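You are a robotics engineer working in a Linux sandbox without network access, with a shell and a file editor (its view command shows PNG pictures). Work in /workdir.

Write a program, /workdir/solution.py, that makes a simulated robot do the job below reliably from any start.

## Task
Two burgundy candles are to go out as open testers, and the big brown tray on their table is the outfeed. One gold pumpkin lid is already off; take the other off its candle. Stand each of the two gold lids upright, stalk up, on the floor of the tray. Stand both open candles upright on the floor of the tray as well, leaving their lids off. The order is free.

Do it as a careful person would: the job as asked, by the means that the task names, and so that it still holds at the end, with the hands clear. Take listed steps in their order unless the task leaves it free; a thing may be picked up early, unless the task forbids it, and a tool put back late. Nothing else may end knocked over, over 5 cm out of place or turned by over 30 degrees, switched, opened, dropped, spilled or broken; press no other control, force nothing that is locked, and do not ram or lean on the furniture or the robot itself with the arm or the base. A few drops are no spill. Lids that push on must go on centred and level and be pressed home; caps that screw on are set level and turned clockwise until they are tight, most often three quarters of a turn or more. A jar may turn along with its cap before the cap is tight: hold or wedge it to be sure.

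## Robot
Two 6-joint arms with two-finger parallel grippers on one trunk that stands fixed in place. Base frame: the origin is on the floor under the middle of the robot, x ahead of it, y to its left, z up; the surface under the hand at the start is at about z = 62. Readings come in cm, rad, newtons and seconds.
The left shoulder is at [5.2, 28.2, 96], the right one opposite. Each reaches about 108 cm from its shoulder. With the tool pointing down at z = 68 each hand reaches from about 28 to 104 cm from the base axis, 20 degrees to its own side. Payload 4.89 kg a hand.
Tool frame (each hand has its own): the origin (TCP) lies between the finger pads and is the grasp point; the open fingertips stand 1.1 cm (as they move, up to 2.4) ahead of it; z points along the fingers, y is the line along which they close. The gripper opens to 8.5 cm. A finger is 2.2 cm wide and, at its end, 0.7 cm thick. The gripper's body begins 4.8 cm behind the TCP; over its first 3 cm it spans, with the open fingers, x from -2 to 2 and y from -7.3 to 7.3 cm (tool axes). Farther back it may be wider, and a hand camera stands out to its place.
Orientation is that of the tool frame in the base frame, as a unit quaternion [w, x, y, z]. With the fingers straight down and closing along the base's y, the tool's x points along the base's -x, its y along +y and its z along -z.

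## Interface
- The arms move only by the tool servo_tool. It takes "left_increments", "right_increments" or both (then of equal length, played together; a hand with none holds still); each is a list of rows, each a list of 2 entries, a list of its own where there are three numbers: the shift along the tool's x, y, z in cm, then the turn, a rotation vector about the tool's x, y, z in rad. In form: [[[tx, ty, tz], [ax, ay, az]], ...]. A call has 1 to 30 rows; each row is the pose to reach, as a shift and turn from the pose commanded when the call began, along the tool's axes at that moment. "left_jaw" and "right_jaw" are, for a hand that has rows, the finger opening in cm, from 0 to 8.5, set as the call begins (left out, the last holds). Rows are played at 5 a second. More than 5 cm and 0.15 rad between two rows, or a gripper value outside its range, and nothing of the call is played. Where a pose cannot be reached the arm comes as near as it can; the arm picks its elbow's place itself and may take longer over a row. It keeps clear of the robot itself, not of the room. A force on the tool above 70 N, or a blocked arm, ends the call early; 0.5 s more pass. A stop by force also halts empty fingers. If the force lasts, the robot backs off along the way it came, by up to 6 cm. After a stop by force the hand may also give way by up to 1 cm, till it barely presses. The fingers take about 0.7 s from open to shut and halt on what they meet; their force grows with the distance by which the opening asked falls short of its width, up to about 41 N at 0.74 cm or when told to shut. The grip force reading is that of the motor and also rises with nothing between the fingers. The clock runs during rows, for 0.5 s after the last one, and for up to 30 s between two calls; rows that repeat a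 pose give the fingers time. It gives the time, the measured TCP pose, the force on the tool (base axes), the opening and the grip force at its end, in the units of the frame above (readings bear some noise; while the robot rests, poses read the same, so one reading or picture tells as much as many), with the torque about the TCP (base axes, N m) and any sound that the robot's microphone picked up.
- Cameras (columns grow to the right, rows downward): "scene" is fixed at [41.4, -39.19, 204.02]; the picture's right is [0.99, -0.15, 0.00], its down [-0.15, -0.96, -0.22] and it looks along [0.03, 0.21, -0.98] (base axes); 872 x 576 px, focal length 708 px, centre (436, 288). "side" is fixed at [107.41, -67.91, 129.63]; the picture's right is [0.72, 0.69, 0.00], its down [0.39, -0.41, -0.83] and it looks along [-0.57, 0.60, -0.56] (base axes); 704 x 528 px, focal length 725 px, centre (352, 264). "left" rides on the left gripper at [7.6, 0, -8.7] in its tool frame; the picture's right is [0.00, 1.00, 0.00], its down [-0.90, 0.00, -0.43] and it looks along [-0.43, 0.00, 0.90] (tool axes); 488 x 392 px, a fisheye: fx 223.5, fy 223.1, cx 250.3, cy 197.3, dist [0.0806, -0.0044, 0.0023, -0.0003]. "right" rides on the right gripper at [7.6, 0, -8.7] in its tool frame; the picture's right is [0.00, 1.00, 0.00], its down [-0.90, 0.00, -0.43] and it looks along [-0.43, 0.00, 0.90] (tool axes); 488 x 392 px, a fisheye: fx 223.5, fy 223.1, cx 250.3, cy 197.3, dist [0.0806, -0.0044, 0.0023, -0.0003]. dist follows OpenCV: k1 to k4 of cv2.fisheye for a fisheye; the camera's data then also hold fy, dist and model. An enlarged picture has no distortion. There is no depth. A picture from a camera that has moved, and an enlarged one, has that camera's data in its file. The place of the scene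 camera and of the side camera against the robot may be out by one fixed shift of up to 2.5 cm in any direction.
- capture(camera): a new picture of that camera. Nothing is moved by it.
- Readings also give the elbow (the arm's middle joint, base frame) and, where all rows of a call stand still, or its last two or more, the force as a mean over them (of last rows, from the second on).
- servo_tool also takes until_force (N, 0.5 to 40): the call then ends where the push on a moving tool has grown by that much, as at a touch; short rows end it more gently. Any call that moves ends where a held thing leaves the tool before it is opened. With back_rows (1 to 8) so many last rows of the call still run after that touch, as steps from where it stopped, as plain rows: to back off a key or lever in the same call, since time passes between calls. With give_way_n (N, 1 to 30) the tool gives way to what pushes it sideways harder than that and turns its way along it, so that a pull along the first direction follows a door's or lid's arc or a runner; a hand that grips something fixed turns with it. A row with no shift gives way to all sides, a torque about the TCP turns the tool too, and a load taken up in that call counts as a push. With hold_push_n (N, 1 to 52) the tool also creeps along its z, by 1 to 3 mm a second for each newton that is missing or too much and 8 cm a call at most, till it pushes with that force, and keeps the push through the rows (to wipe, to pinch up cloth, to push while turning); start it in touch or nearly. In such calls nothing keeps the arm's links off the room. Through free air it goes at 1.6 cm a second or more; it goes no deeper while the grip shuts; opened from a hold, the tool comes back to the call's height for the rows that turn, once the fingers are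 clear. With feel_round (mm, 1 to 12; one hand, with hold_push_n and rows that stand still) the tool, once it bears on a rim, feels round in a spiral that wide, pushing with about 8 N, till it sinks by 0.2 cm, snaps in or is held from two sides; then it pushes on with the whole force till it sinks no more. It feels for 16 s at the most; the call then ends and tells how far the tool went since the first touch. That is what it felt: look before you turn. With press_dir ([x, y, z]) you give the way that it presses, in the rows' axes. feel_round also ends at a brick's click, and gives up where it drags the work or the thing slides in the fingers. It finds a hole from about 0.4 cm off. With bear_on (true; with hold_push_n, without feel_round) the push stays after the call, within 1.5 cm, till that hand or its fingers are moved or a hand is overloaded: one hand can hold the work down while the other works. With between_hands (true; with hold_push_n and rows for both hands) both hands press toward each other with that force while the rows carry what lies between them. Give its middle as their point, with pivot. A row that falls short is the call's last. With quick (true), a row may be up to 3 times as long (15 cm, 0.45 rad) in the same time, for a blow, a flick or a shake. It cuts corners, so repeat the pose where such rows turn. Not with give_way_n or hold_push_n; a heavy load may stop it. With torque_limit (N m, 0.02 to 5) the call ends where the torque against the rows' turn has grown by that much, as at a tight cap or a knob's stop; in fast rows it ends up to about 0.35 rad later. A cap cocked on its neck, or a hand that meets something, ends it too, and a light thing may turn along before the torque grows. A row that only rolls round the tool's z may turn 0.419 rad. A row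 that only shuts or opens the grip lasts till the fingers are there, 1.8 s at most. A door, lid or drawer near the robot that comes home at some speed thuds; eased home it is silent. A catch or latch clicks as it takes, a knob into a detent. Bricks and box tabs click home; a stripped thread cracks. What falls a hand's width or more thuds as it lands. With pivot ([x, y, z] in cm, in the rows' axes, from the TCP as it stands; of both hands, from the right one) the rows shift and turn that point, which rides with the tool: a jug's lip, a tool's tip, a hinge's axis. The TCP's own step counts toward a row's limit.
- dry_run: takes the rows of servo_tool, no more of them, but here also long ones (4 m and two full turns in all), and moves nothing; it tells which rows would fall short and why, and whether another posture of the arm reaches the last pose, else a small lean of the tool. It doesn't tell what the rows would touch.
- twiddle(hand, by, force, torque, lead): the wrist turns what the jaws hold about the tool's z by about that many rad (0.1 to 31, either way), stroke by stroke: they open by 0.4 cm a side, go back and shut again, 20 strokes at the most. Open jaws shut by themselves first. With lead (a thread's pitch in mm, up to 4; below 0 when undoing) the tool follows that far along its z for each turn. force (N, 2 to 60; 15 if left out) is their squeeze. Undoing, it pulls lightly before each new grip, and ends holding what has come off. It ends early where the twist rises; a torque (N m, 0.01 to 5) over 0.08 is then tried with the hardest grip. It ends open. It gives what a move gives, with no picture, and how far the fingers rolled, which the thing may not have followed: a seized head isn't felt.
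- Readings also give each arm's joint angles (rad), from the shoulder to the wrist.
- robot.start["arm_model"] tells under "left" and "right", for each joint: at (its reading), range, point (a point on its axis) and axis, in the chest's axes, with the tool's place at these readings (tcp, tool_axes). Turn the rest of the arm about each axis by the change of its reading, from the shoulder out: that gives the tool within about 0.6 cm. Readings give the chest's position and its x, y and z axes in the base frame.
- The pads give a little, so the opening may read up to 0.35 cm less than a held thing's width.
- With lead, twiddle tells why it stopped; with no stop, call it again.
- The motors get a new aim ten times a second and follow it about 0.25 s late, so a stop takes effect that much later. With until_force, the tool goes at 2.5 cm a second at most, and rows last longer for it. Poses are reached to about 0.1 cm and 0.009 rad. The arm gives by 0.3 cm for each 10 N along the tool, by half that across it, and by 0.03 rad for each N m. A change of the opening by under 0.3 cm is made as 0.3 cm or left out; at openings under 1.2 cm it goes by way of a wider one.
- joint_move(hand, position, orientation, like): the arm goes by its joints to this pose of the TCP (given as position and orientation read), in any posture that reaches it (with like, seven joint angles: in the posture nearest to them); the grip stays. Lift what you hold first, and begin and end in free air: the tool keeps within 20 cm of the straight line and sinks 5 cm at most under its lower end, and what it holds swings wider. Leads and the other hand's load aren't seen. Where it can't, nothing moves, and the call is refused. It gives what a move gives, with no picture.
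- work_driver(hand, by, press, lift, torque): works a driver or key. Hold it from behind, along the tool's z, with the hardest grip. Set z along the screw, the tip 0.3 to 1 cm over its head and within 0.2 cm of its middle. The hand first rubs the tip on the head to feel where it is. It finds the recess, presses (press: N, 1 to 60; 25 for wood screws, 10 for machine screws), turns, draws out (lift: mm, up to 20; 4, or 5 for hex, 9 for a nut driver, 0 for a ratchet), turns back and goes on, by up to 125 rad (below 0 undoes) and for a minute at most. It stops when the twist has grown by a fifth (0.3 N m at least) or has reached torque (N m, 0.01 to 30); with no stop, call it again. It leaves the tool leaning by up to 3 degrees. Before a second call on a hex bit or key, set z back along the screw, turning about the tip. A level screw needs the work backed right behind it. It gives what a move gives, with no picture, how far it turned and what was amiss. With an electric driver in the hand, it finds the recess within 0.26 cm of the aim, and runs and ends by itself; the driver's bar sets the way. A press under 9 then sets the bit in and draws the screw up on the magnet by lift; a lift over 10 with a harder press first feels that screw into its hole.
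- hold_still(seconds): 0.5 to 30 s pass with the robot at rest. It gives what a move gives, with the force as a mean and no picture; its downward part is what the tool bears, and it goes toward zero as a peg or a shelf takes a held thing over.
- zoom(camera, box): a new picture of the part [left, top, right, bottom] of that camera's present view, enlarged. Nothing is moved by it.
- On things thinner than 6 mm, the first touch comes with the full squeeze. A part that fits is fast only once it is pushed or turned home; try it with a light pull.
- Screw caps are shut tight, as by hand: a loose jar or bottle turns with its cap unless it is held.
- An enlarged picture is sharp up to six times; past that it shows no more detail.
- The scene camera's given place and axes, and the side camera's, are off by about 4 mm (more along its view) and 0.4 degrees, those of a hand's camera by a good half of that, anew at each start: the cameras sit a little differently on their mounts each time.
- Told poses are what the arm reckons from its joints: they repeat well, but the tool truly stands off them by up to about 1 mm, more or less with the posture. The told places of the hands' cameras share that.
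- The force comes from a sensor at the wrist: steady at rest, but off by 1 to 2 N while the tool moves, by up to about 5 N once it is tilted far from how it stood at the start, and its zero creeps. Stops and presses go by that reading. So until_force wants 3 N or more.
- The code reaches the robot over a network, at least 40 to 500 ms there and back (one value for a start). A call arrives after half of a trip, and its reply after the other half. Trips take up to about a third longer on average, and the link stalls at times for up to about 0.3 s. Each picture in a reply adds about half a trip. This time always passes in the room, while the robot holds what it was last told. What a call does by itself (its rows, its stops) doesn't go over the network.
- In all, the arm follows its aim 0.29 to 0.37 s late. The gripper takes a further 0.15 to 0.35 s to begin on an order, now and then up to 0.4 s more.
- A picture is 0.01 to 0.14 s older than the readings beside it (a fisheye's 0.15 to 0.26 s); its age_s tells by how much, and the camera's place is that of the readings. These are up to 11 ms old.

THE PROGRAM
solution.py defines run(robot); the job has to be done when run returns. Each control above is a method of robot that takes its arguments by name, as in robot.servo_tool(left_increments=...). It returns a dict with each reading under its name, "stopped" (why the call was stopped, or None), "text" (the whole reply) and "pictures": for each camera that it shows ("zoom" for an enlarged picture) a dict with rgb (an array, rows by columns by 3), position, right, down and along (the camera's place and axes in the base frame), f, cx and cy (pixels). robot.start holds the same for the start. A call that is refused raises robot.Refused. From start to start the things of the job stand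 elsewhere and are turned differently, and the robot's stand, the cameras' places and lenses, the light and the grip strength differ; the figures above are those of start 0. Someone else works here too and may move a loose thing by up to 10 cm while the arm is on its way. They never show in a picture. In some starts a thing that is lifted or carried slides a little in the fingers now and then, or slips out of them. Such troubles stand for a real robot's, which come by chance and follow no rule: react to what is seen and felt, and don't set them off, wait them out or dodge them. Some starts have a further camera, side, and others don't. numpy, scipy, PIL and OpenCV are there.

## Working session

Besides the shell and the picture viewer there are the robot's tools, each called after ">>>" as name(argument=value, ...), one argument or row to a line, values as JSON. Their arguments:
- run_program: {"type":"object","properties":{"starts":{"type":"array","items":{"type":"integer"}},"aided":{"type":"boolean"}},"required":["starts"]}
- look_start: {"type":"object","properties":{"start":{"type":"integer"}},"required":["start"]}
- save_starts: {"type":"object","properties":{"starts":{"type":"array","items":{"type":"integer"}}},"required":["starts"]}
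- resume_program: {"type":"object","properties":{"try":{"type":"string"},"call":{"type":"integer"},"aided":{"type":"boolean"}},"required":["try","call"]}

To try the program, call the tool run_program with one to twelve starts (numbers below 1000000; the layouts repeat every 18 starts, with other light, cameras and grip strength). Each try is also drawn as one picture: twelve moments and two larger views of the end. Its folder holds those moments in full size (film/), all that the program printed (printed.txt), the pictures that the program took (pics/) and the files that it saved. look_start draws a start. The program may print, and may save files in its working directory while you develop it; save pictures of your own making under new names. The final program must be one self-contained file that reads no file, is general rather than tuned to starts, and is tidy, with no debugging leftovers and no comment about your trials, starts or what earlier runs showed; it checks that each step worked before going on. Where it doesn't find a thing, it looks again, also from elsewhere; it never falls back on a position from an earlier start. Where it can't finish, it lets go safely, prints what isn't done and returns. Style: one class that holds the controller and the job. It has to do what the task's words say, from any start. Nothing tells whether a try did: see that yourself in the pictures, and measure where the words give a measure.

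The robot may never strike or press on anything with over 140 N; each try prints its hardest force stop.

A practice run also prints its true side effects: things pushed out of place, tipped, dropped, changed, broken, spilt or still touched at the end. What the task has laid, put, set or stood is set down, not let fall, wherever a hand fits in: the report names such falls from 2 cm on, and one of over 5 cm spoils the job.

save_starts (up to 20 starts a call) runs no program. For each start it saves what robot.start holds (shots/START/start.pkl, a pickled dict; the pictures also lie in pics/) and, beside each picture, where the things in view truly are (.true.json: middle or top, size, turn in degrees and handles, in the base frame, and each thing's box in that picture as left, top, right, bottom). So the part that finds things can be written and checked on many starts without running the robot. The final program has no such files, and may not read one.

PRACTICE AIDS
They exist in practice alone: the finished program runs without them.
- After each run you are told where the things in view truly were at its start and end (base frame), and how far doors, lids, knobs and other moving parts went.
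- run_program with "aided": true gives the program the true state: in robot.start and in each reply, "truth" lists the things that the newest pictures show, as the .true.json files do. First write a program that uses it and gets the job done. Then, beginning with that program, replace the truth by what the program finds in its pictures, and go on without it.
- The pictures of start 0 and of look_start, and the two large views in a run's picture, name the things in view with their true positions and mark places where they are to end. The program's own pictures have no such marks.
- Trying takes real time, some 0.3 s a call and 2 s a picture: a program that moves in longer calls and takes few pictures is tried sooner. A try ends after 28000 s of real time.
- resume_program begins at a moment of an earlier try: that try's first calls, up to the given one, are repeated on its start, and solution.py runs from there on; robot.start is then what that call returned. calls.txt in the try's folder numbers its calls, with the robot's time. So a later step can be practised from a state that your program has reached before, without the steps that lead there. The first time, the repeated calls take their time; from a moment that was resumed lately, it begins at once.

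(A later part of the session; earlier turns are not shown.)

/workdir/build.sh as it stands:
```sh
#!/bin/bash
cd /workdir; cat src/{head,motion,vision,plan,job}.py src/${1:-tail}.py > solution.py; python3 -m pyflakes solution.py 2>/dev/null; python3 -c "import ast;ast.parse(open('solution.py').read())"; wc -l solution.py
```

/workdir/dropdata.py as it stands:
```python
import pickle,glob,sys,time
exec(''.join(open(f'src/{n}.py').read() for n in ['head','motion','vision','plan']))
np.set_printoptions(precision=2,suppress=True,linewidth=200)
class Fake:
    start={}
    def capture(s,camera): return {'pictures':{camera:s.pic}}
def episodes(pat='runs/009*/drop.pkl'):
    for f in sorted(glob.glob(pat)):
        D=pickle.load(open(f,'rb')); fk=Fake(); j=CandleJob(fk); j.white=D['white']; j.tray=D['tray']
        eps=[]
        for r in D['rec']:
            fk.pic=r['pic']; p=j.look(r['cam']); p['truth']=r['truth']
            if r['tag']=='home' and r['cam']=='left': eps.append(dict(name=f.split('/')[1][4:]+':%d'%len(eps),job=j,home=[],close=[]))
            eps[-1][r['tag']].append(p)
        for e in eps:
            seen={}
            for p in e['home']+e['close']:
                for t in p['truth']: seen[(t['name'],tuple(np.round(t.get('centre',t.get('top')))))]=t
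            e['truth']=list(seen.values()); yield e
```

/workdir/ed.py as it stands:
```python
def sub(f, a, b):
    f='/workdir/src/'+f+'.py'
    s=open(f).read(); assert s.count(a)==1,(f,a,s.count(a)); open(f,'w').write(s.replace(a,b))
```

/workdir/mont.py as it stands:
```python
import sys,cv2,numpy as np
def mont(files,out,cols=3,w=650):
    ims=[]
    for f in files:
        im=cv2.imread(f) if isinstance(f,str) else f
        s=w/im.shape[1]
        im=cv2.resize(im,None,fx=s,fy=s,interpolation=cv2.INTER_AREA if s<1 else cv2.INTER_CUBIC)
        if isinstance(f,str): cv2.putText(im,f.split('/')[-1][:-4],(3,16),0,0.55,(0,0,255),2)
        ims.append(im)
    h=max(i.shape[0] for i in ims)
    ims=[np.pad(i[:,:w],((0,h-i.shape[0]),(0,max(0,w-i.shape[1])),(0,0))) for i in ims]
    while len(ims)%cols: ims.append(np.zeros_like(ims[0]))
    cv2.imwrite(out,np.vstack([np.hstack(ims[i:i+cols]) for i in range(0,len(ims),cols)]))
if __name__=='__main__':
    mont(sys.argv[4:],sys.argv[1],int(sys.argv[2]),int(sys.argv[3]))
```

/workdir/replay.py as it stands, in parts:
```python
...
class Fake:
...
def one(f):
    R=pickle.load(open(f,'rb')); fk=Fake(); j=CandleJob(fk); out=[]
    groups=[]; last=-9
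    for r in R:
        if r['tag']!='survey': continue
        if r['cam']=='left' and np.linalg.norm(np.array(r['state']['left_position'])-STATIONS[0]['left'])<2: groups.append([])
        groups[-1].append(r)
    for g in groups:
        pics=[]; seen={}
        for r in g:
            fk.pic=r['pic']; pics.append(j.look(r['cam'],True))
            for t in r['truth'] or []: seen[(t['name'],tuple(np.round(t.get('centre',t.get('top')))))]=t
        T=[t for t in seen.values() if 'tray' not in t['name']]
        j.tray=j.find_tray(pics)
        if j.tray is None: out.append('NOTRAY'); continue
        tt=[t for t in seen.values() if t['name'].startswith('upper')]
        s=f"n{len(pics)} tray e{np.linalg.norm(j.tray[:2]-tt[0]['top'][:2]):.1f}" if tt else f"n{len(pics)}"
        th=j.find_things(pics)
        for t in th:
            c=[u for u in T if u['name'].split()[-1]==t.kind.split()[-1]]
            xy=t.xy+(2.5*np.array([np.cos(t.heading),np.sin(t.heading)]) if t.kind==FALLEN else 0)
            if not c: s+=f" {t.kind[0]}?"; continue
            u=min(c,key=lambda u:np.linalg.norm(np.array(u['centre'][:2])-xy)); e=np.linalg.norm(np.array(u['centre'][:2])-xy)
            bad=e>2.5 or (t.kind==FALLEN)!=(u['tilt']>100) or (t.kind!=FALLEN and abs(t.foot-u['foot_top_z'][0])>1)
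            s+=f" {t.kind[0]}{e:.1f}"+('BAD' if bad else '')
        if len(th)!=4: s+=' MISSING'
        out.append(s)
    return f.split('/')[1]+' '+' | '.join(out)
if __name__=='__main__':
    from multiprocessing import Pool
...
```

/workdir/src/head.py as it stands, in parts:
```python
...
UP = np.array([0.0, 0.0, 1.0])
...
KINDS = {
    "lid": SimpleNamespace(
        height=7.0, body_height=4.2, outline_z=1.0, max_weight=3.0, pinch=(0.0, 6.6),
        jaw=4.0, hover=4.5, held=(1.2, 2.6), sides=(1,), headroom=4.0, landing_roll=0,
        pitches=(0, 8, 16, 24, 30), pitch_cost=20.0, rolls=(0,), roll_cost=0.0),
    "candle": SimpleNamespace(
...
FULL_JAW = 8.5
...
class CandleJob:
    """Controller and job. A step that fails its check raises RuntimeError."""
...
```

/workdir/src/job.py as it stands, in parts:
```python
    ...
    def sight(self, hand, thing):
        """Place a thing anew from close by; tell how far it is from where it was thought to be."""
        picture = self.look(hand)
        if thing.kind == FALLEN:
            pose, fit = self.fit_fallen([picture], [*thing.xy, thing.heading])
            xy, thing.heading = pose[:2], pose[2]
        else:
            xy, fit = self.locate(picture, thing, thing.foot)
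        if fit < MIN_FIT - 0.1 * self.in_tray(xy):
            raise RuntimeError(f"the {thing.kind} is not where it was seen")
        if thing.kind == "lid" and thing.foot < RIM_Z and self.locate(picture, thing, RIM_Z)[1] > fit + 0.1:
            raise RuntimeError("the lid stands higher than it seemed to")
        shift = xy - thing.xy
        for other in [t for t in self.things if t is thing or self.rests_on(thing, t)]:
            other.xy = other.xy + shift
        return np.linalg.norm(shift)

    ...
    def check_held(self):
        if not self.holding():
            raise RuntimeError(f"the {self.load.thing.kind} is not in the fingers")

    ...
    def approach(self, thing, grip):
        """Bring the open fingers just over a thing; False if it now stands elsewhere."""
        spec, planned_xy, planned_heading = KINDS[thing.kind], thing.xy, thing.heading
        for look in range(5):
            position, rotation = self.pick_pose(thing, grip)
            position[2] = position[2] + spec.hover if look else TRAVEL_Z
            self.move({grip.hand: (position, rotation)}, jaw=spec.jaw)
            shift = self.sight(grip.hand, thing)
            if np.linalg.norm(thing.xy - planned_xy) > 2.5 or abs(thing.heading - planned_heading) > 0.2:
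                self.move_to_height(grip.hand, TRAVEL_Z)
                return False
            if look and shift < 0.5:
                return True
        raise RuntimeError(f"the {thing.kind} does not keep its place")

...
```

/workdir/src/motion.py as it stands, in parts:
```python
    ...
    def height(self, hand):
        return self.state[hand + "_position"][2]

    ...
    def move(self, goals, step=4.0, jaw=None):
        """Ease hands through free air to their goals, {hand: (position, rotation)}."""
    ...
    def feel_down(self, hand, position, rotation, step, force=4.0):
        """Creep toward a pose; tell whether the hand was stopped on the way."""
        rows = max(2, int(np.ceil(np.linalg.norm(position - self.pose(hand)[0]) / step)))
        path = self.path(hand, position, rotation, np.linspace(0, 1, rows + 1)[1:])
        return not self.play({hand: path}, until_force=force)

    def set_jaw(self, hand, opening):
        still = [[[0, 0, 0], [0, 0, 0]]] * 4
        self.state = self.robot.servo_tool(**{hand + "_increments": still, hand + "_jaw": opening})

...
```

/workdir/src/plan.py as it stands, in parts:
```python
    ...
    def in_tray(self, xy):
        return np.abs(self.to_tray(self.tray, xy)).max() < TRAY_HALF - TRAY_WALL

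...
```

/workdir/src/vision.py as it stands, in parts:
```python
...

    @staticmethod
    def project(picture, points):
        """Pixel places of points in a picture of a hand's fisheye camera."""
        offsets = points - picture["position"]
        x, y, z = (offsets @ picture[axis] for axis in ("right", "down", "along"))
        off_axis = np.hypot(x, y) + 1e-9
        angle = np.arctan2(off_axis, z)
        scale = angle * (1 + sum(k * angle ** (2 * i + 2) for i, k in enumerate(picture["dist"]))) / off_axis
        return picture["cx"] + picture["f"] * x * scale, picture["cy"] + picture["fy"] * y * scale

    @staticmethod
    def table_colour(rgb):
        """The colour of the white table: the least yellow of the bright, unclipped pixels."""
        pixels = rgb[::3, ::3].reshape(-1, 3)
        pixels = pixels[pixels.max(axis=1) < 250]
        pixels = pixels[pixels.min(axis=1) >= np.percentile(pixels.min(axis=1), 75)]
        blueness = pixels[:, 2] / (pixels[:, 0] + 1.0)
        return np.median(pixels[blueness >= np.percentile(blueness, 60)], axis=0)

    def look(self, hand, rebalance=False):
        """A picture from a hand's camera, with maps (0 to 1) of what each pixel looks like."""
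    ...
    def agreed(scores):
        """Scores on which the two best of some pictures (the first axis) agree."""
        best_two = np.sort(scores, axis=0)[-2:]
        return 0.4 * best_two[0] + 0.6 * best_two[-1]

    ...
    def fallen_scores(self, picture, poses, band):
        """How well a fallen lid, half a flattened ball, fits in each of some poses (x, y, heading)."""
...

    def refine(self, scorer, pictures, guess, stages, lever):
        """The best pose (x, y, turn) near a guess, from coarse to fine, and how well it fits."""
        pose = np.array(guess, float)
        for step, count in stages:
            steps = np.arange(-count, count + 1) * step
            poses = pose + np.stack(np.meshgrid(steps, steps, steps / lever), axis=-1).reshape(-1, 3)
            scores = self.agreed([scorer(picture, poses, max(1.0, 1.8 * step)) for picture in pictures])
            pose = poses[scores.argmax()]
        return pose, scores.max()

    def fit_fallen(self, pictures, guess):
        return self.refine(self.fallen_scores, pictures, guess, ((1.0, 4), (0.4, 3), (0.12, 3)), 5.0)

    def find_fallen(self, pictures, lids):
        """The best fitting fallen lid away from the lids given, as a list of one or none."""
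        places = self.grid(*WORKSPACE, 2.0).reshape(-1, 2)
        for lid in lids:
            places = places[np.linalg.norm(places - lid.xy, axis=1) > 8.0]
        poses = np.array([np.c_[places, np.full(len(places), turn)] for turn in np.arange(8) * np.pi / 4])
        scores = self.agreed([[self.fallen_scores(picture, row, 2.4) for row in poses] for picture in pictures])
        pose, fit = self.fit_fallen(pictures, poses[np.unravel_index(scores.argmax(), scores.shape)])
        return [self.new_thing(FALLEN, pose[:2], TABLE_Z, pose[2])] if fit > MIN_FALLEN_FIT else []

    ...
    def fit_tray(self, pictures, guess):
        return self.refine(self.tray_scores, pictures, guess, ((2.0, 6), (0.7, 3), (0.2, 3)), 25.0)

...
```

```bash
cd /workdir && cat slides.py; python3 slides.py runs/00[678]_* runs/011_* | tail -60; tail -5 runs/011_start46/calls.txt; ls runs/011_start46 runs/011_start46/film
```

```text
import sys,re,ast
for d in sys.argv[1:]:
    out=[];cur=None
    for l in open(d+'/log.txt'):
        w=l.split()
        m=re.findall(r'<(\w) d(\[.*?\]) tilt(\d+)>',l)
        wd=re.search(r' w([\d.]+) g([\d.]+)',l)
        if 'pick>set_jaw' in l:
            cur=[f"w{wd.group(1)} g{wd.group(2)}"]; out.append(cur); last=None
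        if cur is None or not wd or 'hold_still' in l: continue
        if 'release' in l or 'recover' in l: cur=None; continue
        if m:
            k,dd,t=min(m,key=lambda a:sum(x*x for x in ast.literal_eval(a[1])))
            z=ast.literal_eval(dd)[2]
            if last is None: cur.append(f"{k}{z}/{t}")
            elif abs(z-last[0])>0.25 or abs(int(t)-last[1])>2: cur.append(f"[{w[2].replace('move_to_height>move','up')} {z}/{t} w{wd.group(1)}]")
            else: continue
            last=(z,int(t))
        if 'left the tool' in l: cur.append('LEFT@'+w[2])
    print(d.split('/')[-1],' | '.join(' '.join(c) for c in out))
006_start1 w1.61 g23.7 g-3.3/0 | w1.61 g23.5 g-3.1/0 | w0.6 g23.6 b-4.6/1 | w0.52 g22.7 b-4.5/1
006_start10 w1.6 g28.9 g-3.1/0 | w1.6 g28.6 g-3.1/0 | w0.41 g26.0 b-4.5/1 | w0.28 g24.6 b-4.5/1
006_start12 w1.64 g29.9 g-3.2/0 [carry>move -3.6/3 w1.6] | w1.6 g29.5 g-3.1/0 [set_down>feel_down -3.4/1 w1.6] | w0.29 g26.1 b-4.6/1 | w0.33 g25.9 b-4.5/2 [set_down>feel_down -5.1/1 w0.33]
006_start2 w1.64 g23.1 g-3.0/0 | w1.6 g22.6 g-3.1/0 | w0.48 g20.8 b-4.6/1 | w0.32 g19.2 b-4.5/1
006_start3 w1.6 g38.2 g-3.0/0 | w1.6 g38.5 g-3.1/0 | w0.53 g36.8 b-4.5/1 | w0.28 g34.5 b-4.6/1
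006_start5 w1.59 g28.8 g-3.0/0 | w1.59 g28.9 g-3.1/0 | w0.3 g24.7 b-4.5/1
006_start6 w1.64 g38.7 g-3.0/0 | w1.6 g38.9 g-3.1/0 | w0.52 g38.0 b-4.5/1 | w0.64 g37.9 b-4.7/1
006_start7 w1.61 g32.2 g-3.2/0 [carry>up -4.3/1 w1.61] [carry>move -8.7/0 w0.0] LEFT@carry>move | w1.61 g32.0 g-3.2/0 [carry>move -3.6/1 w1.61] | w1.61 g32.2 g-3.0/0 | w0.29 g27.8 b-4.6/1 | w0.29 g27.5 b-4.6/1 [carry>move -4.9/1 w0.33]
006_start8 w1.6 g27.0 g-3.0/0 | w1.6 g26.6 g-3.1/0 | w0.68 g26.6 b-4.5/1 | w0.27 g23.0 b-4.6/0
006_start9 w1.63 g40.1 g-3.0/0 | w1.6 g39.7 g-3.1/0 | w0.56 g39.5 b-4.5/1 | w0.35 g36.6 b-4.5/1
007_start13 w1.61 g31.0 g-3.0/0 | w1.61 g30.9 g-3.1/0 | w0.4 g28.5 b-4.5/2 | w0.29 g26.7 b-4.4/1
007_start14 w1.59 g24.7 g-3.0/0 LEFT@carry>move [approach>move -7.7/0 w4.03] [pick>feel_down -3.1/0 w4.03] | w1.59 g25.5 g-3.1/0 [carry>up -3.5/0 w1.59] [carry>move -5.0/0 w0.99] [approach>move -7.5/0 w4.03] [pick>feel_down -3.1/0 w4.03] | w1.59 g24.6 g-3.1/0 | w0.55 g24.1 b-4.4/1 | w0.64 g25.0 b-4.5/1
007_start15 w1.58 g29.8 g-3.1/1 [carry>move -5.2/1 w1.01] | w1.58 g29.6 g-3.3/0 LEFT@carry>move_to_height>move [approach>move -7.8/0 w4.0] [pick>feel_down -3.3/0 w4.0] | w1.66 g29.9 g-3.2/1 | w0.58 g29.0 b-4.5/1 | w0.29 g26.5 b-4.5/1 | w0.29 g25.6 b-4.6/1
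007_start16 w1.59 g41.3 g-3.0/1 | w1.59 g42.1 g-3.0/0 | w0.28 g37.7 b-4.5/1 [carry>move -5.2/1 w0.32] | w0.28 g38.0 b-4.6/1 [carry>up -5.1/1 w0.28] [carry>move -6.2/9 w0.36] [set_down>feel_down -6.0/5 w0.36] [set_down>feel_down -5.6/1 w0.32]
007_start17 w1.59 g21.9 g-3.2/0 | w1.59 g21.2 g-3.4/0 | w0.33 g17.6 b-4.6/1 | w0.55 g21.6 b-4.5/1 | w0.3 g17.8 b-4.5/1
007_start2 w1.64 g23.0 g-3.1/0 | w1.6 g22.2 g-3.1/0 | w0.27 g18.6 b-4.6/1 | w0.53 g21.5 b-4.6/1
007_start5 w1.59 g29.1 g-3.0/1 | w1.59 g28.8 g-3.1/0 | w0.3 g24.3 b-4.5/1 | w0.3 g24.2 b-4.6/0
008_start18 w1.59 g24.7 g-3.1/0 | w1.59 g24.8 g-3.2/0 | w0.3 g20.8 b-4.5/0 | w0.59 g24.5 b-4.6/1
008_start19 w1.6 g37.7 g-3.2/0 | w1.6 g37.9 g-3.2/0 | w0.6 g37.4 b-4.5/1 | w0.52 g36.7 b-4.4/2
008_start20 w1.65 g22.8 g-3.1/1 [carry>move -3.6/3 w1.59] | w1.59 g22.5 g-3.1/0 [carry>move -3.6/0 w1.59] | w0.45 g20.6 b-4.6/1 | w0.51 g21.4 b-4.6/0 [set_down>feel_down -4.9/1 w0.39]
008_start21 w1.6 g41.0 g-3.0/1 | w1.6 g41.0 g-3.1/0 [carry>move -5.1/0 w0.99] | w0.27 g36.4 b-4.5/1 [carry>move -5.3/1 w0.3] | w0.34 g36.8 b-4.6/1 [carry>up -5.1/1 w0.27]
008_start22 w1.6 g29.7 g-3.2/0 [set_down>feel_down -3.7/1 w1.6] | w1.6 g29.1 g-3.2/0 | w0.27 g25.5 b-4.6/1 [carry>move -5.8/7 w0.41] [set_down>feel_down -5.2/0 w0.32] | w0.27 g25.3 b-4.5/1 | w0.27 g25.6 b-4.6/0 [carry>move -5.5/4 w0.36] [set_down>feel_down -5.2/0 w0.32]
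008_start23 w1.6 g38.5 g-3.0/0 [carry>move -3.3/0 w1.6] | w1.6 g39.1 g-3.1/0 | w0.28 g34.8 b-4.6/1 [carry>move -4.9/1 w0.28] | w0.28 g34.6 b-4.6/1
008_start24 w1.63 g27.7 g-3.0/0 | w1.6 g27.4 g-3.1/0 | w0.27 g24.0 b-4.6/0 [carry>up -5.0/1 w0.31] [carry>move -6.9/20 w0.54] [set_down>feel_down -6.0/5 w0.37] [set_down>feel_down -5.6/1 w0.27] | w0.51 g26.7 b-4.6/1
008_start25 w1.6 g24.2 g-3.1/0 | w1.6 g23.6 g-3.2/0 | w0.28 g19.9 b-4.5/1 | w0.32 g19.9 b-4.6/1
008_start26 w1.6 g38.9 g-3.0/0 | w1.6 g38.7 g-3.1/0 | w0.27 g34.1 b-4.6/0 | w0.62 g39.0 b-4.5/1
008_start27 w1.64 g23.7 g-3.0/0 | w1.61 g23.9 g-3.1/0 | w0.29 g19.2 b-4.6/1 | w0.57 g22.8 b-4.5/1
008_start28 w1.6 g25.7 g-3.0/0 | w1.6 g26.0 g-3.1/0 | w0.28 g22.1 b-4.6/0 | w0.28 g22.0 b-4.5/1
008_start29 w1.6 g20.0 g-3.2/0 LEFT@carry>move [approach>move -7.6/0 w4.03] [pick>feel_down -3.1/0 w4.03] | w1.6 g19.7 g-3.1/0 [carry>up -3.4/0 w1.6] | w0.64 g19.6 b-4.6/0 | w0.61 g19.7 b-4.5/1
011_start41 w1.6 g37.0 g-3.0/0 [t=35.9 -7.0/0 w2.96] [approach>move -8.0/0 w4.02] [approach>move -7.6/0 w4.02] [pick>feel_down -3.1/0 w4.02] | w1.6 g37.4 g-3.1/0 | w1.6 g36.2 g-3.1/0 | w0.27 g32.7 b-4.5/1 [carry>move -8.0/31 w0.39] | w0.59 g36.6 b-4.6/1 | w0.27 g32.5 b-4.6/0 [carry>move -5.8/5 w0.35] [set_down>feel_down -5.4/1 w0.31]
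011_start45 w1.64 g23.6 g-3.0/0 [approach>move -10.8/130 w6.52] [pick>feel_down -3.7/130 w6.52] | w3.92 g23.8 g-4.0/130 [carry>up -4.2/126 w3.89] [carry>move -0.6/34 w3.89] | w1.6 g23.6 g-3.1/0 [carry>move -3.7/0 w1.6] | w1.6 g23.6 g-3.2/0 LEFT@carry>move_to_height>move [approach>move -7.6/0 w4.03] [pick>feel_down -3.1/0 w4.03] | w1.64 g24.2 g-3.1/1 [carry>move -3.4/3 w1.6] [set_down>feel_down -3.9/4 w1.6] | w0.4 g21.3 b-4.5/1 | w0.65 g23.5 b-4.6/1
011_start46 w1.6 g41.7 g-3.0/1 [pick>up -3.9/2 w1.6] [approach>move -7.7/0 w4.0] [pick>feel_down -3.1/0 w4.0] | w1.6 g41.8 g-3.1/0 LEFT@carry>move_to_height>move [approach>move -7.6/0 w4.04] [pick>feel_down -3.1/0 w4.04] | w1.6 g41.5 g-3.1/0 [carry>move -3.4/0 w1.6] | w0.6 g41.4 b-4.5/2 | w0.29 g37.5 b-4.5/1 [carry>move -6.2/7 w0.36] [approach>move -9.1/0 w3.04] [pick>feel_down -4.6/0 w3.04] | w0.53 g40.5 b-4.6/1
011_start52 w1.6 g20.5 g-3.0/0 [approach>move -7.6/0 w3.96] [pick>feel_down -3.1/0 w3.96] | w1.6 g20.9 g-3.1/0 | w0.32 g17.0 b-4.5/1 [pick>up -4.8/2 w0.36] [carry>move -5.8/11 w0.55] [set_down>feel_down -5.0/0 w0.32] | w0.29 g16.7 b-4.5/1 [pick>up -4.8/2 w0.36] LEFT@carry>move_to_height>move [approach>move -9.1/0 w3.04] [pick>feel_down -4.6/0 w3.04] | w0.48 g19.5 b-4.5/1
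160 355.6 s capture
161 362.9 s servo_tool
162 363.1 s capture
163 363.3 s capture
164 370.9 s servo_tool
runs/011_start46:
calls.txt
film
film.png
log.txt
pics
printed.txt
rec.pkl
solution.py

runs/011_start46/film:
00_0s.png
01_21s.png
02_44s.png
03_62s.png
04_81s.png
05_107s.png
06_134s.png
07_172s.png
08_203s.png
09_245s.png
10_315s.png
11_371s.png
```

```bash
cd /workdir && cat > showfallen.py <<'EOF'
import pickle,sys
from replay import *
from mont import mont
def outline(j,p,pose):
    got={}
    def es(picture,name,outlines,normals,band): got['o']=outlines; return np.zeros(1)
    old=j.edge_scores; j.edge_scores=es; j.fallen_scores(p,np.array([pose]),1.0); j.edge_scores=old
    return np.array(j.project(p,got['o'][0])).T
def tiles(f,tags,c,pose=None,n=8):
    R=pickle.load(open(f,'rb')); fk=Fake(); j=CandleJob(fk); ims=[]
    for r in R:
        fk.pic=r['pic']; p=j.look(r['cam'],r['tag']=='survey')
        if r['tag'] in tags and len(ims)<2*n:
            u,v=j.project(p,np.array(c)); d=np.linalg.norm(np.array(c)-p['position']); h=int(223*11/d)
            for src in (p['rgb'][...,::-1],np.dstack([(p['lid']*255).astype(np.uint8)]*3)):
                M=np.array([[150/h,0,150-u*150/h],[0,150/h,150-v*150/h]]); im=cv2.warpAffine(np.ascontiguousarray(src),M,(300,300),flags=cv2.INTER_CUBIC)
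                if pose is not None:
                    for q in outline(j,p,pose): cv2.circle(im,tuple((M@[*q,1]).astype(int).tolist()),2,(0,0,255),-1)
                cv2.putText(im,f"{r['n']} {r['cam']}",(3,14),0,.5,(255,0,0),1); ims.append(im)
    return ims
if __name__=='__main__':
    a=tiles('runs/011_start46/rec.pkl',['sight fallen lid'],[60.5,10.7,66],[60.1,10.6,4.0],4)
    b=tiles('runs/011_start52/rec.pkl',['sight lid'],[72.9,-1,67],None,12)[12:20]
    mont(a+b,'my/f46.png',4,300)
EOF
python3 showfallen.py; python3 - <<'EOF'
import pickle
R=pickle.load(open('/workdir/runs/011_start46/rec.pkl','rb'))
print([t for t in R[8]['truth'] if 'lid' in t['name']])
EOF
```

```text
[{'name': 'gold pumpkin lid', 'centre': [46.4, 25.0, 65.5], 'size': [10.4, 10.4, 7.0], 'yaw': 180.0, 'tilt': 0, 'foot_top_z': [62.0, 69.0]}, {'name': 'gold pumpkin lid', 'centre': [61.6, 11.0, 64.7], 'size': [10.2, 10.2, 7.0], 'yaw': -158.0, 'tilt': 133, 'foot_top_z': [57.9, 71.6]}]
```

View /workdir/my/f46.png

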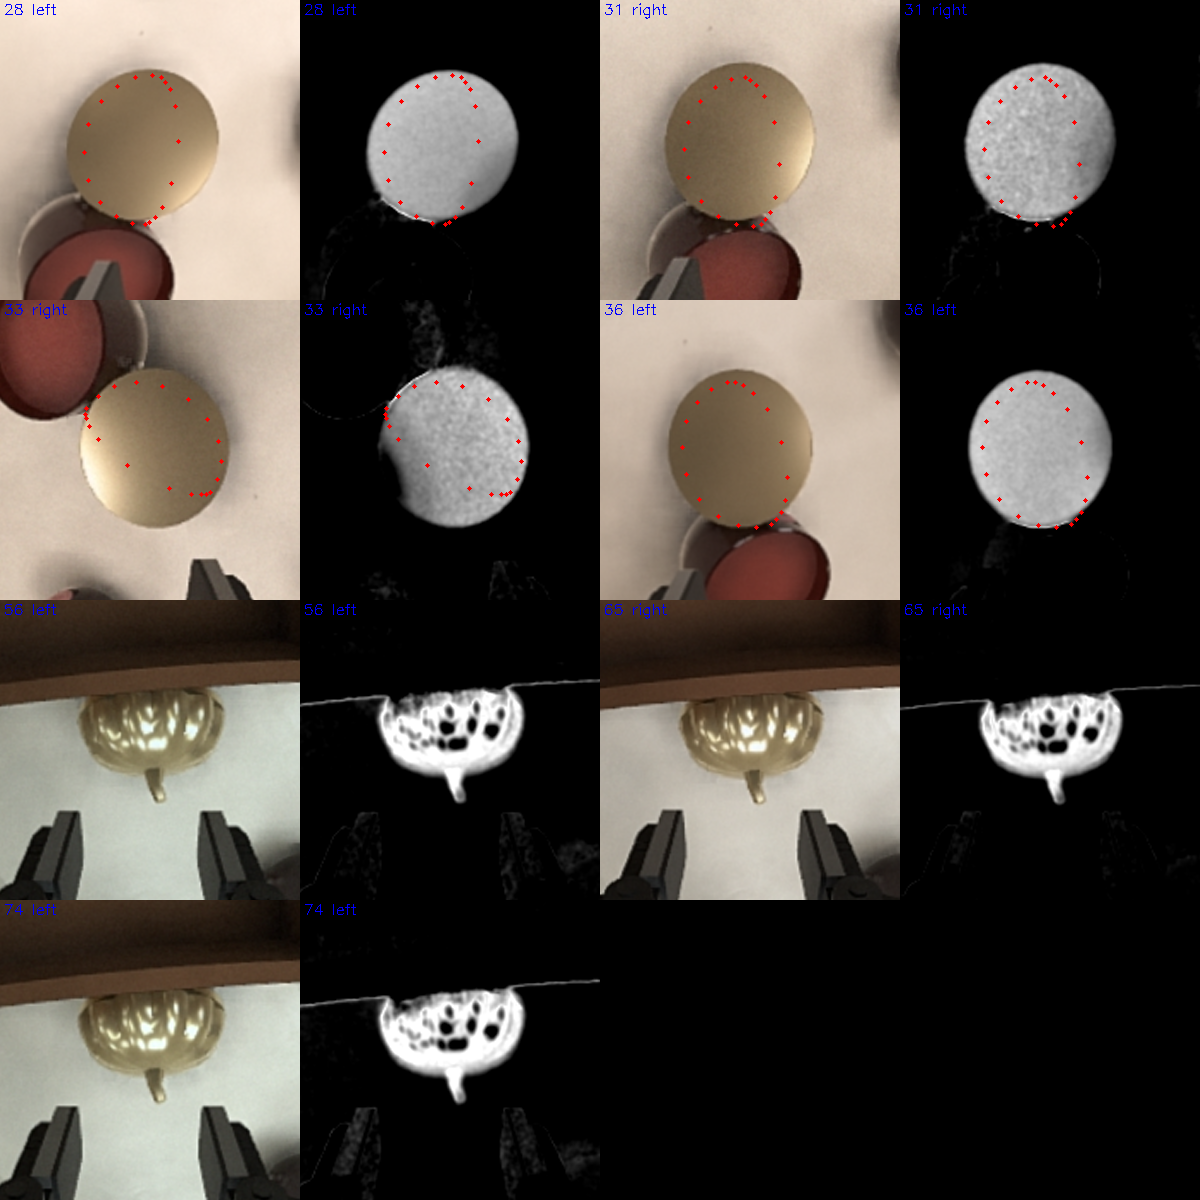

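```bash
cd /workdir && python3 - <<'EOF'
from ed import sub
sub('vision','''    def refine(self, scorer, pictures, guess, stages, lever):
        """The best pose (x, y, turn) near a guess, from coarse to fine, and how well it fits."""
        pose = np.array(guess, float)
        for step, count in stages:
            steps = np.arange(-count, count + 1) * step
            poses = pose + np.stack(np.meshgrid(steps, steps, steps / lever), axis=-1).reshape(-1, 3)
            scores = self.agreed([scorer(picture, poses, max(1.0, 1.8 * step)) for picture in pictures])
            pose = poses[scores.argmax()]
        return pose, scores.max()

    def fit_fallen(self, pictures, guess):
        return self.refine(self.fallen_scores, pictures, guess, ((1.0, 4), (0.4, 3), (0.12, 3)), 5.0)
''','''    @staticmethod
    def refine(scorer, pictures, guess, stages, lever):
        """The best pose (x, y, turn) near a guess, from coarse to fine, and its score in each picture."""
        pose = np.array(guess, float)
        for step, count in stages:
            steps = np.arange(-count, count + 1) * step
            poses = pose + np.stack(np.meshgrid(steps, steps, steps / lever), axis=-1).reshape(-1, 3)
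            scores = np.array([scorer(picture, poses, max(1.0, 1.8 * step)) for picture in pictures])
            best = scores.sum(axis=0).argmax()
            pose = poses[best]
        return pose, scores[:, best]

    def fit_fallen(self, pictures, xy):
        """The pose of a fallen lid near a place, whichever way it points, and how well it fits."""
        fits = [self.refine(self.fallen_scores, pictures, [*xy, turn], ((1.0, 4), (0.4, 3), (0.12, 3)), 5.0)
                for turn in np.arange(4) * np.pi / 2]
        pose, scores = max(fits, key=lambda fit: fit[1].sum())
        return pose, self.agreed(scores)
''')
sub('vision','''poses[np.unravel_index(scores.argmax(), scores.shape)])''','''places[scores.max(axis=0).argmax()])''')
sub('vision','''        return self.refine(self.tray_scores, pictures, guess, ((2.0, 6), (0.7, 3), (0.2, 3)), 25.0)''','''        tray, scores = self.refine(self.tray_scores, pictures, guess, ((2.0, 6), (0.7, 3), (0.2, 3)), 25.0)
        return tray, self.agreed(scores)''')
sub('job','''            pose, fit = self.fit_fallen([picture], [*thing.xy, thing.heading])
            xy, thing.heading = pose[:2], pose[2]''','''            pose, fit = self.fit_fallen([picture], thing.xy)
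            xy, thing.heading = pose[:2], pose[2]''')
sub('job','abs(thing.heading - planned_heading) > 0.2','np.cos(thing.heading - planned_heading) < 0.98')
EOF
cat > headtest.py <<'EOF'
from dropdata import *
for e in episodes():
    j=e['job']
    for t in e['truth']:
        if 'lid' in t['name'] and t['tilt']>100 and t['centre'][2]>60:
            c=np.array(t['centre'][:2])
            close=[p for p in e['close'] if np.linalg.norm(p['position'][:2]-c)<25]
            if not close: continue
            def d(pics):
                p,f=j.fit_fallen(pics,c); off=c-p[:2]-2.5*np.array([np.cos(p[2]),np.sin(p[2])])
                return f"h{np.degrees(p[2])%360:.0f} e{np.linalg.norm(off):.1f} f{f:.2f}"
            print(e['name'],'T' if j.in_tray(c) else '','home',d(e['home']),'| all',d(close),'| single',' ; '.join(d([p]) for p in close[:3]))
EOF
python3 headtest.py
cat > uprightfit.py <<'EOF'
from replay import *
for f in sorted(glob.glob('runs/008*/rec.pkl'))[:6]+['runs/011_start46/rec.pkl']:
    R=pickle.load(open(f,'rb')); fk=Fake(); j=CandleJob(fk); out=[]
    for r in R:
        fk.pic=r['pic']; p=j.look(r['cam'],r['tag']=='survey')
        if 'lid' in r['tag']:
            pos=np.array(r['state'][r['cam']+'_position']); t=min([t for t in r['truth'] if 'lid' in t['name']],key=lambda t:np.linalg.norm(np.array(t['centre'][:2])-pos[:2]))
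            pose,fit=j.fit_fallen([p],t['centre'][:2])
            out.append(f"{'F h%.1f '%pose[2] if t['tilt']>100 else ''}z{pos[2]:.0f}/{t['foot_top_z'][0]:.0f}:{fit:.2f}")
    print(f,' '.join(out))
EOF
python3 uprightfit.py
```

```text
start36:0  home h292 e0.8 f0.62 | all h288 e0.1 f0.81 | single h288 e0.1 f0.70 ; h288 e0.1 f0.88 ; h291 e0.5 f0.54
start36:1 T home h273 e0.3 f0.44 | all h279 e0.2 f0.71 | single h270 e0.3 f0.76 ; h280 e0.5 f0.72 ; h273 e0.3 f0.67
start36:1  home h293 e0.8 f0.62 | all h291 e0.4 f0.74 | single h293 e0.4 f0.53 ; h291 e0.4 f0.58 ; h288 e0.8 f0.43
start37:0  home h186 e0.1 f0.55 | all h189 e0.2 f0.74 | single h185 e0.4 f0.75 ; h187 e0.2 f0.73 ; h189 e0.2 f0.72
start37:1  home h185 e0.1 f0.55 | all h189 e0.2 f0.74 | single h186 e0.2 f0.75 ; h183 e0.4 f0.75 ; h189 e0.2 f0.72
start37:2 T home h161 e0.1 f0.55 | all h174 e0.1 f0.73 | single h175 e0.2 f0.63 ; h182 e0.5 f0.72 ; h168 e0.2 f0.75
start37:2  home h186 e0.1 f0.55 | all h187 e0.3 f0.74 | single h186 e0.2 f0.75 ; h189 e0.2 f0.74 ; h187 e0.3 f0.72
start41:0 T home h185 e0.2 f0.61 | all h184 e0.1 f0.78 | single h186 e0.0 f0.74 ; h187 e0.1 f0.75 ; h181 e0.1 f0.81
start44:3 T home h273 e2.0 f0.45 | all h299 e0.2 f0.68 | single h311 e0.2 f0.71 ; h298 e0.4 f0.69 ; h299 e0.2 f0.70
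start44:4  home h132 e0.3 f0.57 | all h137 e0.4 f0.84 | single h136 e0.5 f0.86 ; h137 e0.4 f0.84 ; h137 e0.5 f0.61
start44:4 T home h271 e2.1 f0.45 | all h305 e0.2 f0.70 | single h29 e2.3 f0.74 ; h309 e0.2 f0.73 ; h301 e0.5 f0.71
start45:0  home h99 e0.8 f0.54 | all h91 e0.1 f0.80 | single h93 e0.2 f0.85 ; h91 e0.2 f0.75 ; h91 e0.2 f0.46
start45:1  home h96 e0.8 f0.53 | all h91 e0.1 f0.80 | single h93 e0.1 f0.85 ; h91 e0.2 f0.77 ; h95 e0.2 f0.49
start45:2  home h96 e0.7 f0.53 | all h91 e0.1 f0.78 | single h91 e0.1 f0.85 ; h91 e0.2 f0.76 ; h116 e1.2 f0.39
start45:3 T home h101 e0.1 f0.45 | all h98 e0.5 f0.59 | single h109 e0.3 f0.49 ; h118 e0.8 f0.40 ; h104 e0.2 f0.70
start45:3  home h96 e0.7 f0.53 | all h93 e0.1 f0.80 | single h91 e0.1 f0.84 ; h91 e0.2 f0.75 ; h90 e0.2 f0.46
start46:0  home h208 e0.6 f0.61 | all h209 e0.7 f0.85 | single h209 e0.7 f0.75 ; h209 e0.6 f0.90 ; h205 e0.6 f0.82
start46:1  home h266 e0.5 f0.67 | all h270 e0.5 f0.84 | single h270 e0.5 f0.77 ; h270 e0.6 f0.89 ; h270 e0.5 f0.64
start46:1  home h208 e0.6 f0.60 | all h208 e0.9 f0.75 | single h208 e0.9 f0.75
start49:0  home h6 e0.5 f0.42 | all h20 e0.2 f0.76 | single h13 e0.5 f0.72 ; h14 e0.1 f0.71 ; h18 e0.3 f0.82
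start49:1 T home h188 e0.2 f0.55 | all h206 e0.1 f0.73 | single h205 e0.2 f0.73 ; h348 e3.2 f0.78 ; h201 e0.1 f0.71
start49:1  home h7 e0.5 f0.43 | all h18 e0.3 f0.77 | single h20 e0.3 f0.70 ; h13 e0.5 f0.73 ; h26 e0.3 f0.67
start50:0  home h233 e2.2 f0.22 | all h270 e0.5 f0.82 | single h264 e0.5 f0.75 ; h272 e0.5 f0.87 ; h270 e0.4 f0.60
start50:1  home h135 e7.5 f0.24 | all h270 e0.5 f0.77 | single h263 e0.5 f0.68 ; h265 e0.7 f0.85 ; h269 e0.4 f0.58
start50:2  home h150 e6.0 f0.29 | all h269 e0.5 f0.80 | single h265 e0.5 f0.76 ; h269 e0.6 f0.88 ; h267 e0.4 f0.59
start50:3  home h228 e2.3 f0.21 | all h268 e0.5 f0.81 | single h268 e0.5 f0.78 ; h272 e0.5 f0.86 ; h270 e0.4 f0.60
start50:4  home h249 e1.9 f0.24 | all h268 e0.5 f0.76 | single h263 e0.5 f0.70 ; h265 e0.8 f0.85 ; h270 e0.4 f0.61
start52:0  home h198 e0.8 f0.59 | all h201 e0.2 f0.86 | single h200 e0.3 f0.80 ; h200 e0.1 f0.92 ; h199 e0.4 f0.84
start52:1 T home h10 e0.7 f0.66 | all h5 e0.3 f0.77 | single h6 e0.3 f0.71 ; h0 e0.5 f0.78 ; h3 e0.3 f0.79
start52:1  home h199 e0.8 f0.59 | all h200 e0.3 f0.86 | single h199 e0.4 f0.74 ; h200 e0.3 f0.80 ; h201 e0.1 f0.92
runs/008_start18/rec.pkl z84/70:0.55 z81/70:0.52 z84/62:0.53 z84/62:0.54 z73/62:0.49 z84/62:0.48
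runs/008_start19/rec.pkl z84/70:0.53 z81/70:0.50 z84/62:0.49 z84/62:0.57 z73/62:0.47 z84/62:0.51
runs/008_start20/rec.pkl z84/70:0.51 z81/70:0.48 z84/62:0.50 z84/62:0.63 z73/62:0.52 z84/62:0.60
runs/008_start21/rec.pkl z84/70:0.53 z81/70:0.52 z84/62:0.51 z84/62:0.55 z73/62:0.50 z84/62:0.54
runs/008_start22/rec.pkl z84/70:0.49 z81/70:0.51 z84/62:0.43 z84/62:0.58 z73/62:0.47 z84/62:0.56
runs/008_start23/rec.pkl z84/70:0.55 z81/70:0.56 z84/62:0.50 z84/62:0.55 z73/62:0.49 z84/62:0.54
runs/011_start46/rec.pkl z84/70:0.56 z81/70:0.54 F h0.1 z84/58:0.65 F h0.1 z84/58:0.64 F h-0.0 z84/58:0.54 F h0.0 z84/58:0.70 z84/62:0.61 z73/62:0.50 z84/62:0.61 z73/62:0.51 z84/62:0.52
```

```bash
cd /workdir && python3 - <<'EOF'
from ed import sub
sub('job','''        self.check_held()
        # A thing that has swung in the fingers touches early, and rights itself under a light push.
        if 1.0 < self.height(hand) - position[2] < 5.0:
            touched = self.feel_down(hand, position - 1.0 * UP, rotation, step=0.2, force=10.0)
            self.check_held()
        if not touched or self.height(hand) > position[2] + 3.0:
            raise RuntimeError(f"the {thing.kind} did not come to stand at the expected height")
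''','''        self.check_held()
        # A thing that has swung in the fingers touches early, and rights itself under a light push.
        if 1.0 < self.height(hand) - position[2] < MAX_SAG:
            touched = self.feel_down(hand, position - 1.0 * UP, rotation, step=0.2, force=10.0)
            self.check_held()
        if not touched or self.height(hand) > position[2] + MAX_SAG:
            raise RuntimeError(f"the {thing.kind} did not come to stand at the expected height")
''')
sub('job','''        self.set_jaw(hand, KINDS[self.load.thing.kind].jaw)
        self.load = None
        position, rotation = self.pose(hand)
        if rotation.apply(UP)[2] > -0.7:
            # Fingers that lie nearly level are drawn out from under the thing.
            self.set_jaw(hand, FULL_JAW)
            self.move({hand: (position - 10.0 * rotation.apply(UP) * [1, 1, 0], rotation)}, step=1.5)
''','''        position, rotation = self.pose(hand)
        fingers = rotation.apply(UP)
        under_it = fingers[2] > -0.7
        self.set_jaw(hand, FULL_JAW if under_it else KINDS[self.load.thing.kind].jaw)
        self.load = None
        if under_it:
            self.move({hand: (position - 10.0 * fingers * [1, 1, 0], rotation)}, step=1.5)
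''')
sub('job','"""Hand the weight of a thing that touches over to the ground, open the fingers and rise."""','"""Hand a thing\'s weight over to the ground, open the fingers, draw them clear and rise."""')
sub('head','MIN_FIT = 0.3\n','MAX_SAG = 6.0\nMIN_FIT = 0.3\n')
EOF
./build.sh exp_drop
```

```text
919 solution.py
```

>>> run_program(
  starts=[46,37,44,49,50,36],
  aided=true,
)

```text
start 46: the program ran to its end; ended at 227 s after 109 calls; force stops 0; side effects: none; picture: runs/012_start46/film.png
truly, at the start (base frame, cm): gold pumpkin lid middle [46.4, 25.0, 65.5], turned 180.0 degrees; upper left wreath tray top [51.3, -41.3, 62.4], turned -14.0 degrees; burgundy candle middle [74.3, 28.0, 65.9], turned 8.0 degrees; gold pumpkin lid middle [74.3, 28.0, 73.4], turned 8.0 degrees; burgundy candle middle [63.8, 1.5, 65.9], turned -178.0 degrees; kraft wreath tray middle [51.4, -41.3, 67.2], turned -13.0 degrees
truly, at the end (base frame, cm): gold pumpkin lid middle [60.7, -35.9, 65.9], turned 179.0 degrees; upper left wreath tray top [51.3, -41.3, 62.4], turned -14.0 degrees; burgundy candle middle [45.4, -32.6, 66.3], turned -41.0 degrees; gold pumpkin lid middle [57.1, -51.5, 65.9], turned -154.0 degrees; burgundy candle middle [41.4, -47.8, 66.3], turned 150.0 degrees
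DROP candle 3.7 call 18 [([45.4, 25.4, 65.5], 0, ''), ([56.5, 20.6, 65.5], 0, '')]
Done: both lids and both open candles stand in the tray.

start 37: the program ran to its end; ended at 318 s after 143 calls; force stops 0; side effects: gilt candle/cap was dropped, not set down; gold pumpkin lid was let fall 15 cm into its place; picture: runs/012_start37/film.png
truly, at the start (base frame, cm): gold pumpkin lid middle [50.0, 19.2, 65.5], turned -180.0 degrees; upper left wreath tray top [71.8, -38.8, 62.4], turned 168.0 degrees; burgundy candle middle [89.0, -1.0, 65.9], turned 151.0 degrees; gold pumpkin lid middle [89.0, -1.0, 73.4], turned 151.0 degrees; burgundy candle middle [37.4, -4.1, 65.9], turned 25.0 degrees; kraft wreath tray middle [71.7, -38.8, 67.2], turned 169.0 degrees
truly, at the end (base frame, cm): gold pumpkin lid middle [65.7, -29.5, 65.9], turned 180.0 degrees; upper left wreath tray top [71.8, -39.0, 62.4], turned 168.0 degrees; burgundy candle middle [62.6, -45.3, 66.3], turned 96.0 degrees; gold pumpkin lid middle [87.6, -15.6, 64.3], turned -179.0 degrees; burgundy candle middle [78.4, -48.5, 66.3], turned 24.0 degrees
DROP candle 4.0 call 18 [([50.0, 19.2, 65.5], 0, ''), ([87.6, -15.6, 64.3], 136, '')]
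Setback: row 1 steps farther than a row can; nothing moved.
Setback: a move was stopped (stopped in row 5 (right hand): the held thing left the tool; the commanded pose is now the measured one).
Not done: 1 of the two lids could not be stood in the tray.

start 44: the program ran to its end; ended at 233 s after 108 calls; force stops 0; side effects: none; picture: runs/012_start44/film.png
truly, at the start (base frame, cm): gold pumpkin lid middle [40.6, 30.0, 65.5], turned 180.0 degrees; upper left wreath tray top [57.5, -28.0, 62.4], turned -52.0 degrees; burgundy candle middle [57.0, 24.4, 65.9], turned 154.0 degrees; gold pumpkin lid middle [57.0, 24.4, 73.4], turned 154.0 degrees; burgundy candle middle [56.6, 10.5, 65.9], turned -179.0 degrees; kraft wreath tray middle [57.6, -28.1, 67.2], turned -51.0 degrees
truly, at the end (base frame, cm): gold pumpkin lid middle [58.8, -17.0, 65.9], turned 180.0 degrees; upper left wreath tray top [57.5, -28.0, 62.4], turned -52.0 degrees; burgundy candle middle [55.8, -39.6, 66.3], turned 118.0 degrees; gold pumpkin lid middle [46.3, -27.0, 65.9], turned 152.0 degrees; burgundy candle middle [68.8, -29.8, 66.3], turned 150.0 degrees
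DROP candle 1.7 call 18 [([40.6, 30.0, 65.5], 0, ''), ([57.1, 20.1, 73.3], 0, '')]
Done: both lids and both open candles stand in the tray.

start 49: the program ran to its end; ended at 265 s after 131 calls; force stops 0; side effects: none; picture: runs/012_start49/film.png
truly, at the start (base frame, cm): gold pumpkin lid middle [55.0, 15.5, 65.5], turned -180.0 degrees; upper left wreath tray top [69.1, -42.5, 62.4], turned 179.0 degrees; burgundy candle middle [74.2, 6.5, 65.9], turned -61.0 degrees; gold pumpkin lid middle [74.2, 6.5, 73.4], turned -61.0 degrees; burgundy candle middle [45.8, -14.2, 65.9], turned -156.0 degrees; kraft wreath tray middle [69.0, -42.5, 67.2], turned -180.0 degrees
truly, at the end (base frame, cm): gold pumpkin lid middle [76.7, -34.4, 65.9], turned -180.0 degrees; upper left wreath tray top [69.1, -42.5, 62.4], turned 179.0 degrees; burgundy candle middle [60.3, -50.3, 66.3], turned -65.0 degrees; gold pumpkin lid middle [60.7, -34.4, 65.9], turned -74.0 degrees; burgundy candle middle [76.7, -50.4, 66.3], turned -158.0 degrees
DROP candle 4.0 call 18 [([55.0, 15.5, 65.5], 0, ''), ([74.0, -9.9, 64.6], 130, '')]
Done: both lids and both open candles stand in the tray.

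start 50: the program ran to its end; ended at 283 s after 146 calls; force stops 0; side effects: none; picture: runs/012_start50/film.png
truly, at the start (base frame, cm): gold pumpkin lid middle [60.0, 21.1, 65.5], turned 180.0 degrees; upper left wreath tray top [78.1, -35.2, 62.4], turned 153.0 degrees; burgundy candle middle [85.3, 3.3, 65.9], turned -11.0 degrees; gold pumpkin lid middle [85.3, 3.3, 73.4], turned -11.0 degrees; burgundy candle middle [41.4, 5.1, 65.9], turned 62.0 degrees; kraft wreath tray middle [78.0, -35.1, 67.2], turned 154.0 degrees
truly, at the end (base frame, cm): gold pumpkin lid middle [74.3, -24.4, 65.9], turned 180.0 degrees; upper left wreath tray top [78.1, -35.3, 62.4], turned 153.0 degrees; burgundy candle middle [88.1, -31.8, 66.3], turned 16.0 degrees; gold pumpkin lid middle [81.3, -46.0, 65.9], turned 76.0 degrees; burgundy candle middle [67.4, -38.8, 66.3], turned 61.0 degrees
DROP candle 3.5 call 18 [([60.0, 21.1, 65.5], 0, ''), ([85.0, -10.8, 64.7], 133, '')]
Done: both lids and both open candles stand in the tray.

start 36: the program ran to its end; ended at 201 s after 103 calls; force stops 0; side effects: gilt candle/cap was dropped, not set down; gold pumpkin lid was let fall 14 cm into its place; picture: runs/012_start36/film.png
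truly, at the start (base frame, cm): gold pumpkin lid middle [51.8, 30.0, 65.5], turned 180.0 degrees; upper left wreath tray top [62.7, -33.1, 62.4], turned -170.0 degrees; burgundy candle middle [66.2, 3.0, 65.9], turned -130.0 degrees; gold pumpkin lid middle [66.2, 3.0, 73.4], turned -130.0 degrees; burgundy candle middle [42.6, 12.8, 65.9], turned 76.0 degrees; kraft wreath tray middle [62.6, -33.1, 67.2], turned -170.0 degrees
truly, at the end (base frame, cm): gold pumpkin lid middle [52.9, -27.3, 65.9], turned 179.0 degrees; upper left wreath tray top [62.7, -33.3, 62.4], turned -170.0 degrees; burgundy candle middle [56.0, -43.0, 66.3], turned -129.0 degrees; gold pumpkin lid middle [67.3, -9.9, 64.6], turned 165.0 degrees; burgundy candle middle [68.7, -24.5, 66.3], turned 36.0 degrees
DROP candle 4.6 call 18 [([51.8, 30.0, 65.5], 0, ''), ([67.3, -9.9, 64.6], 135, '')]
Not done: 1 of the two lids could not be stood in the tray.
```

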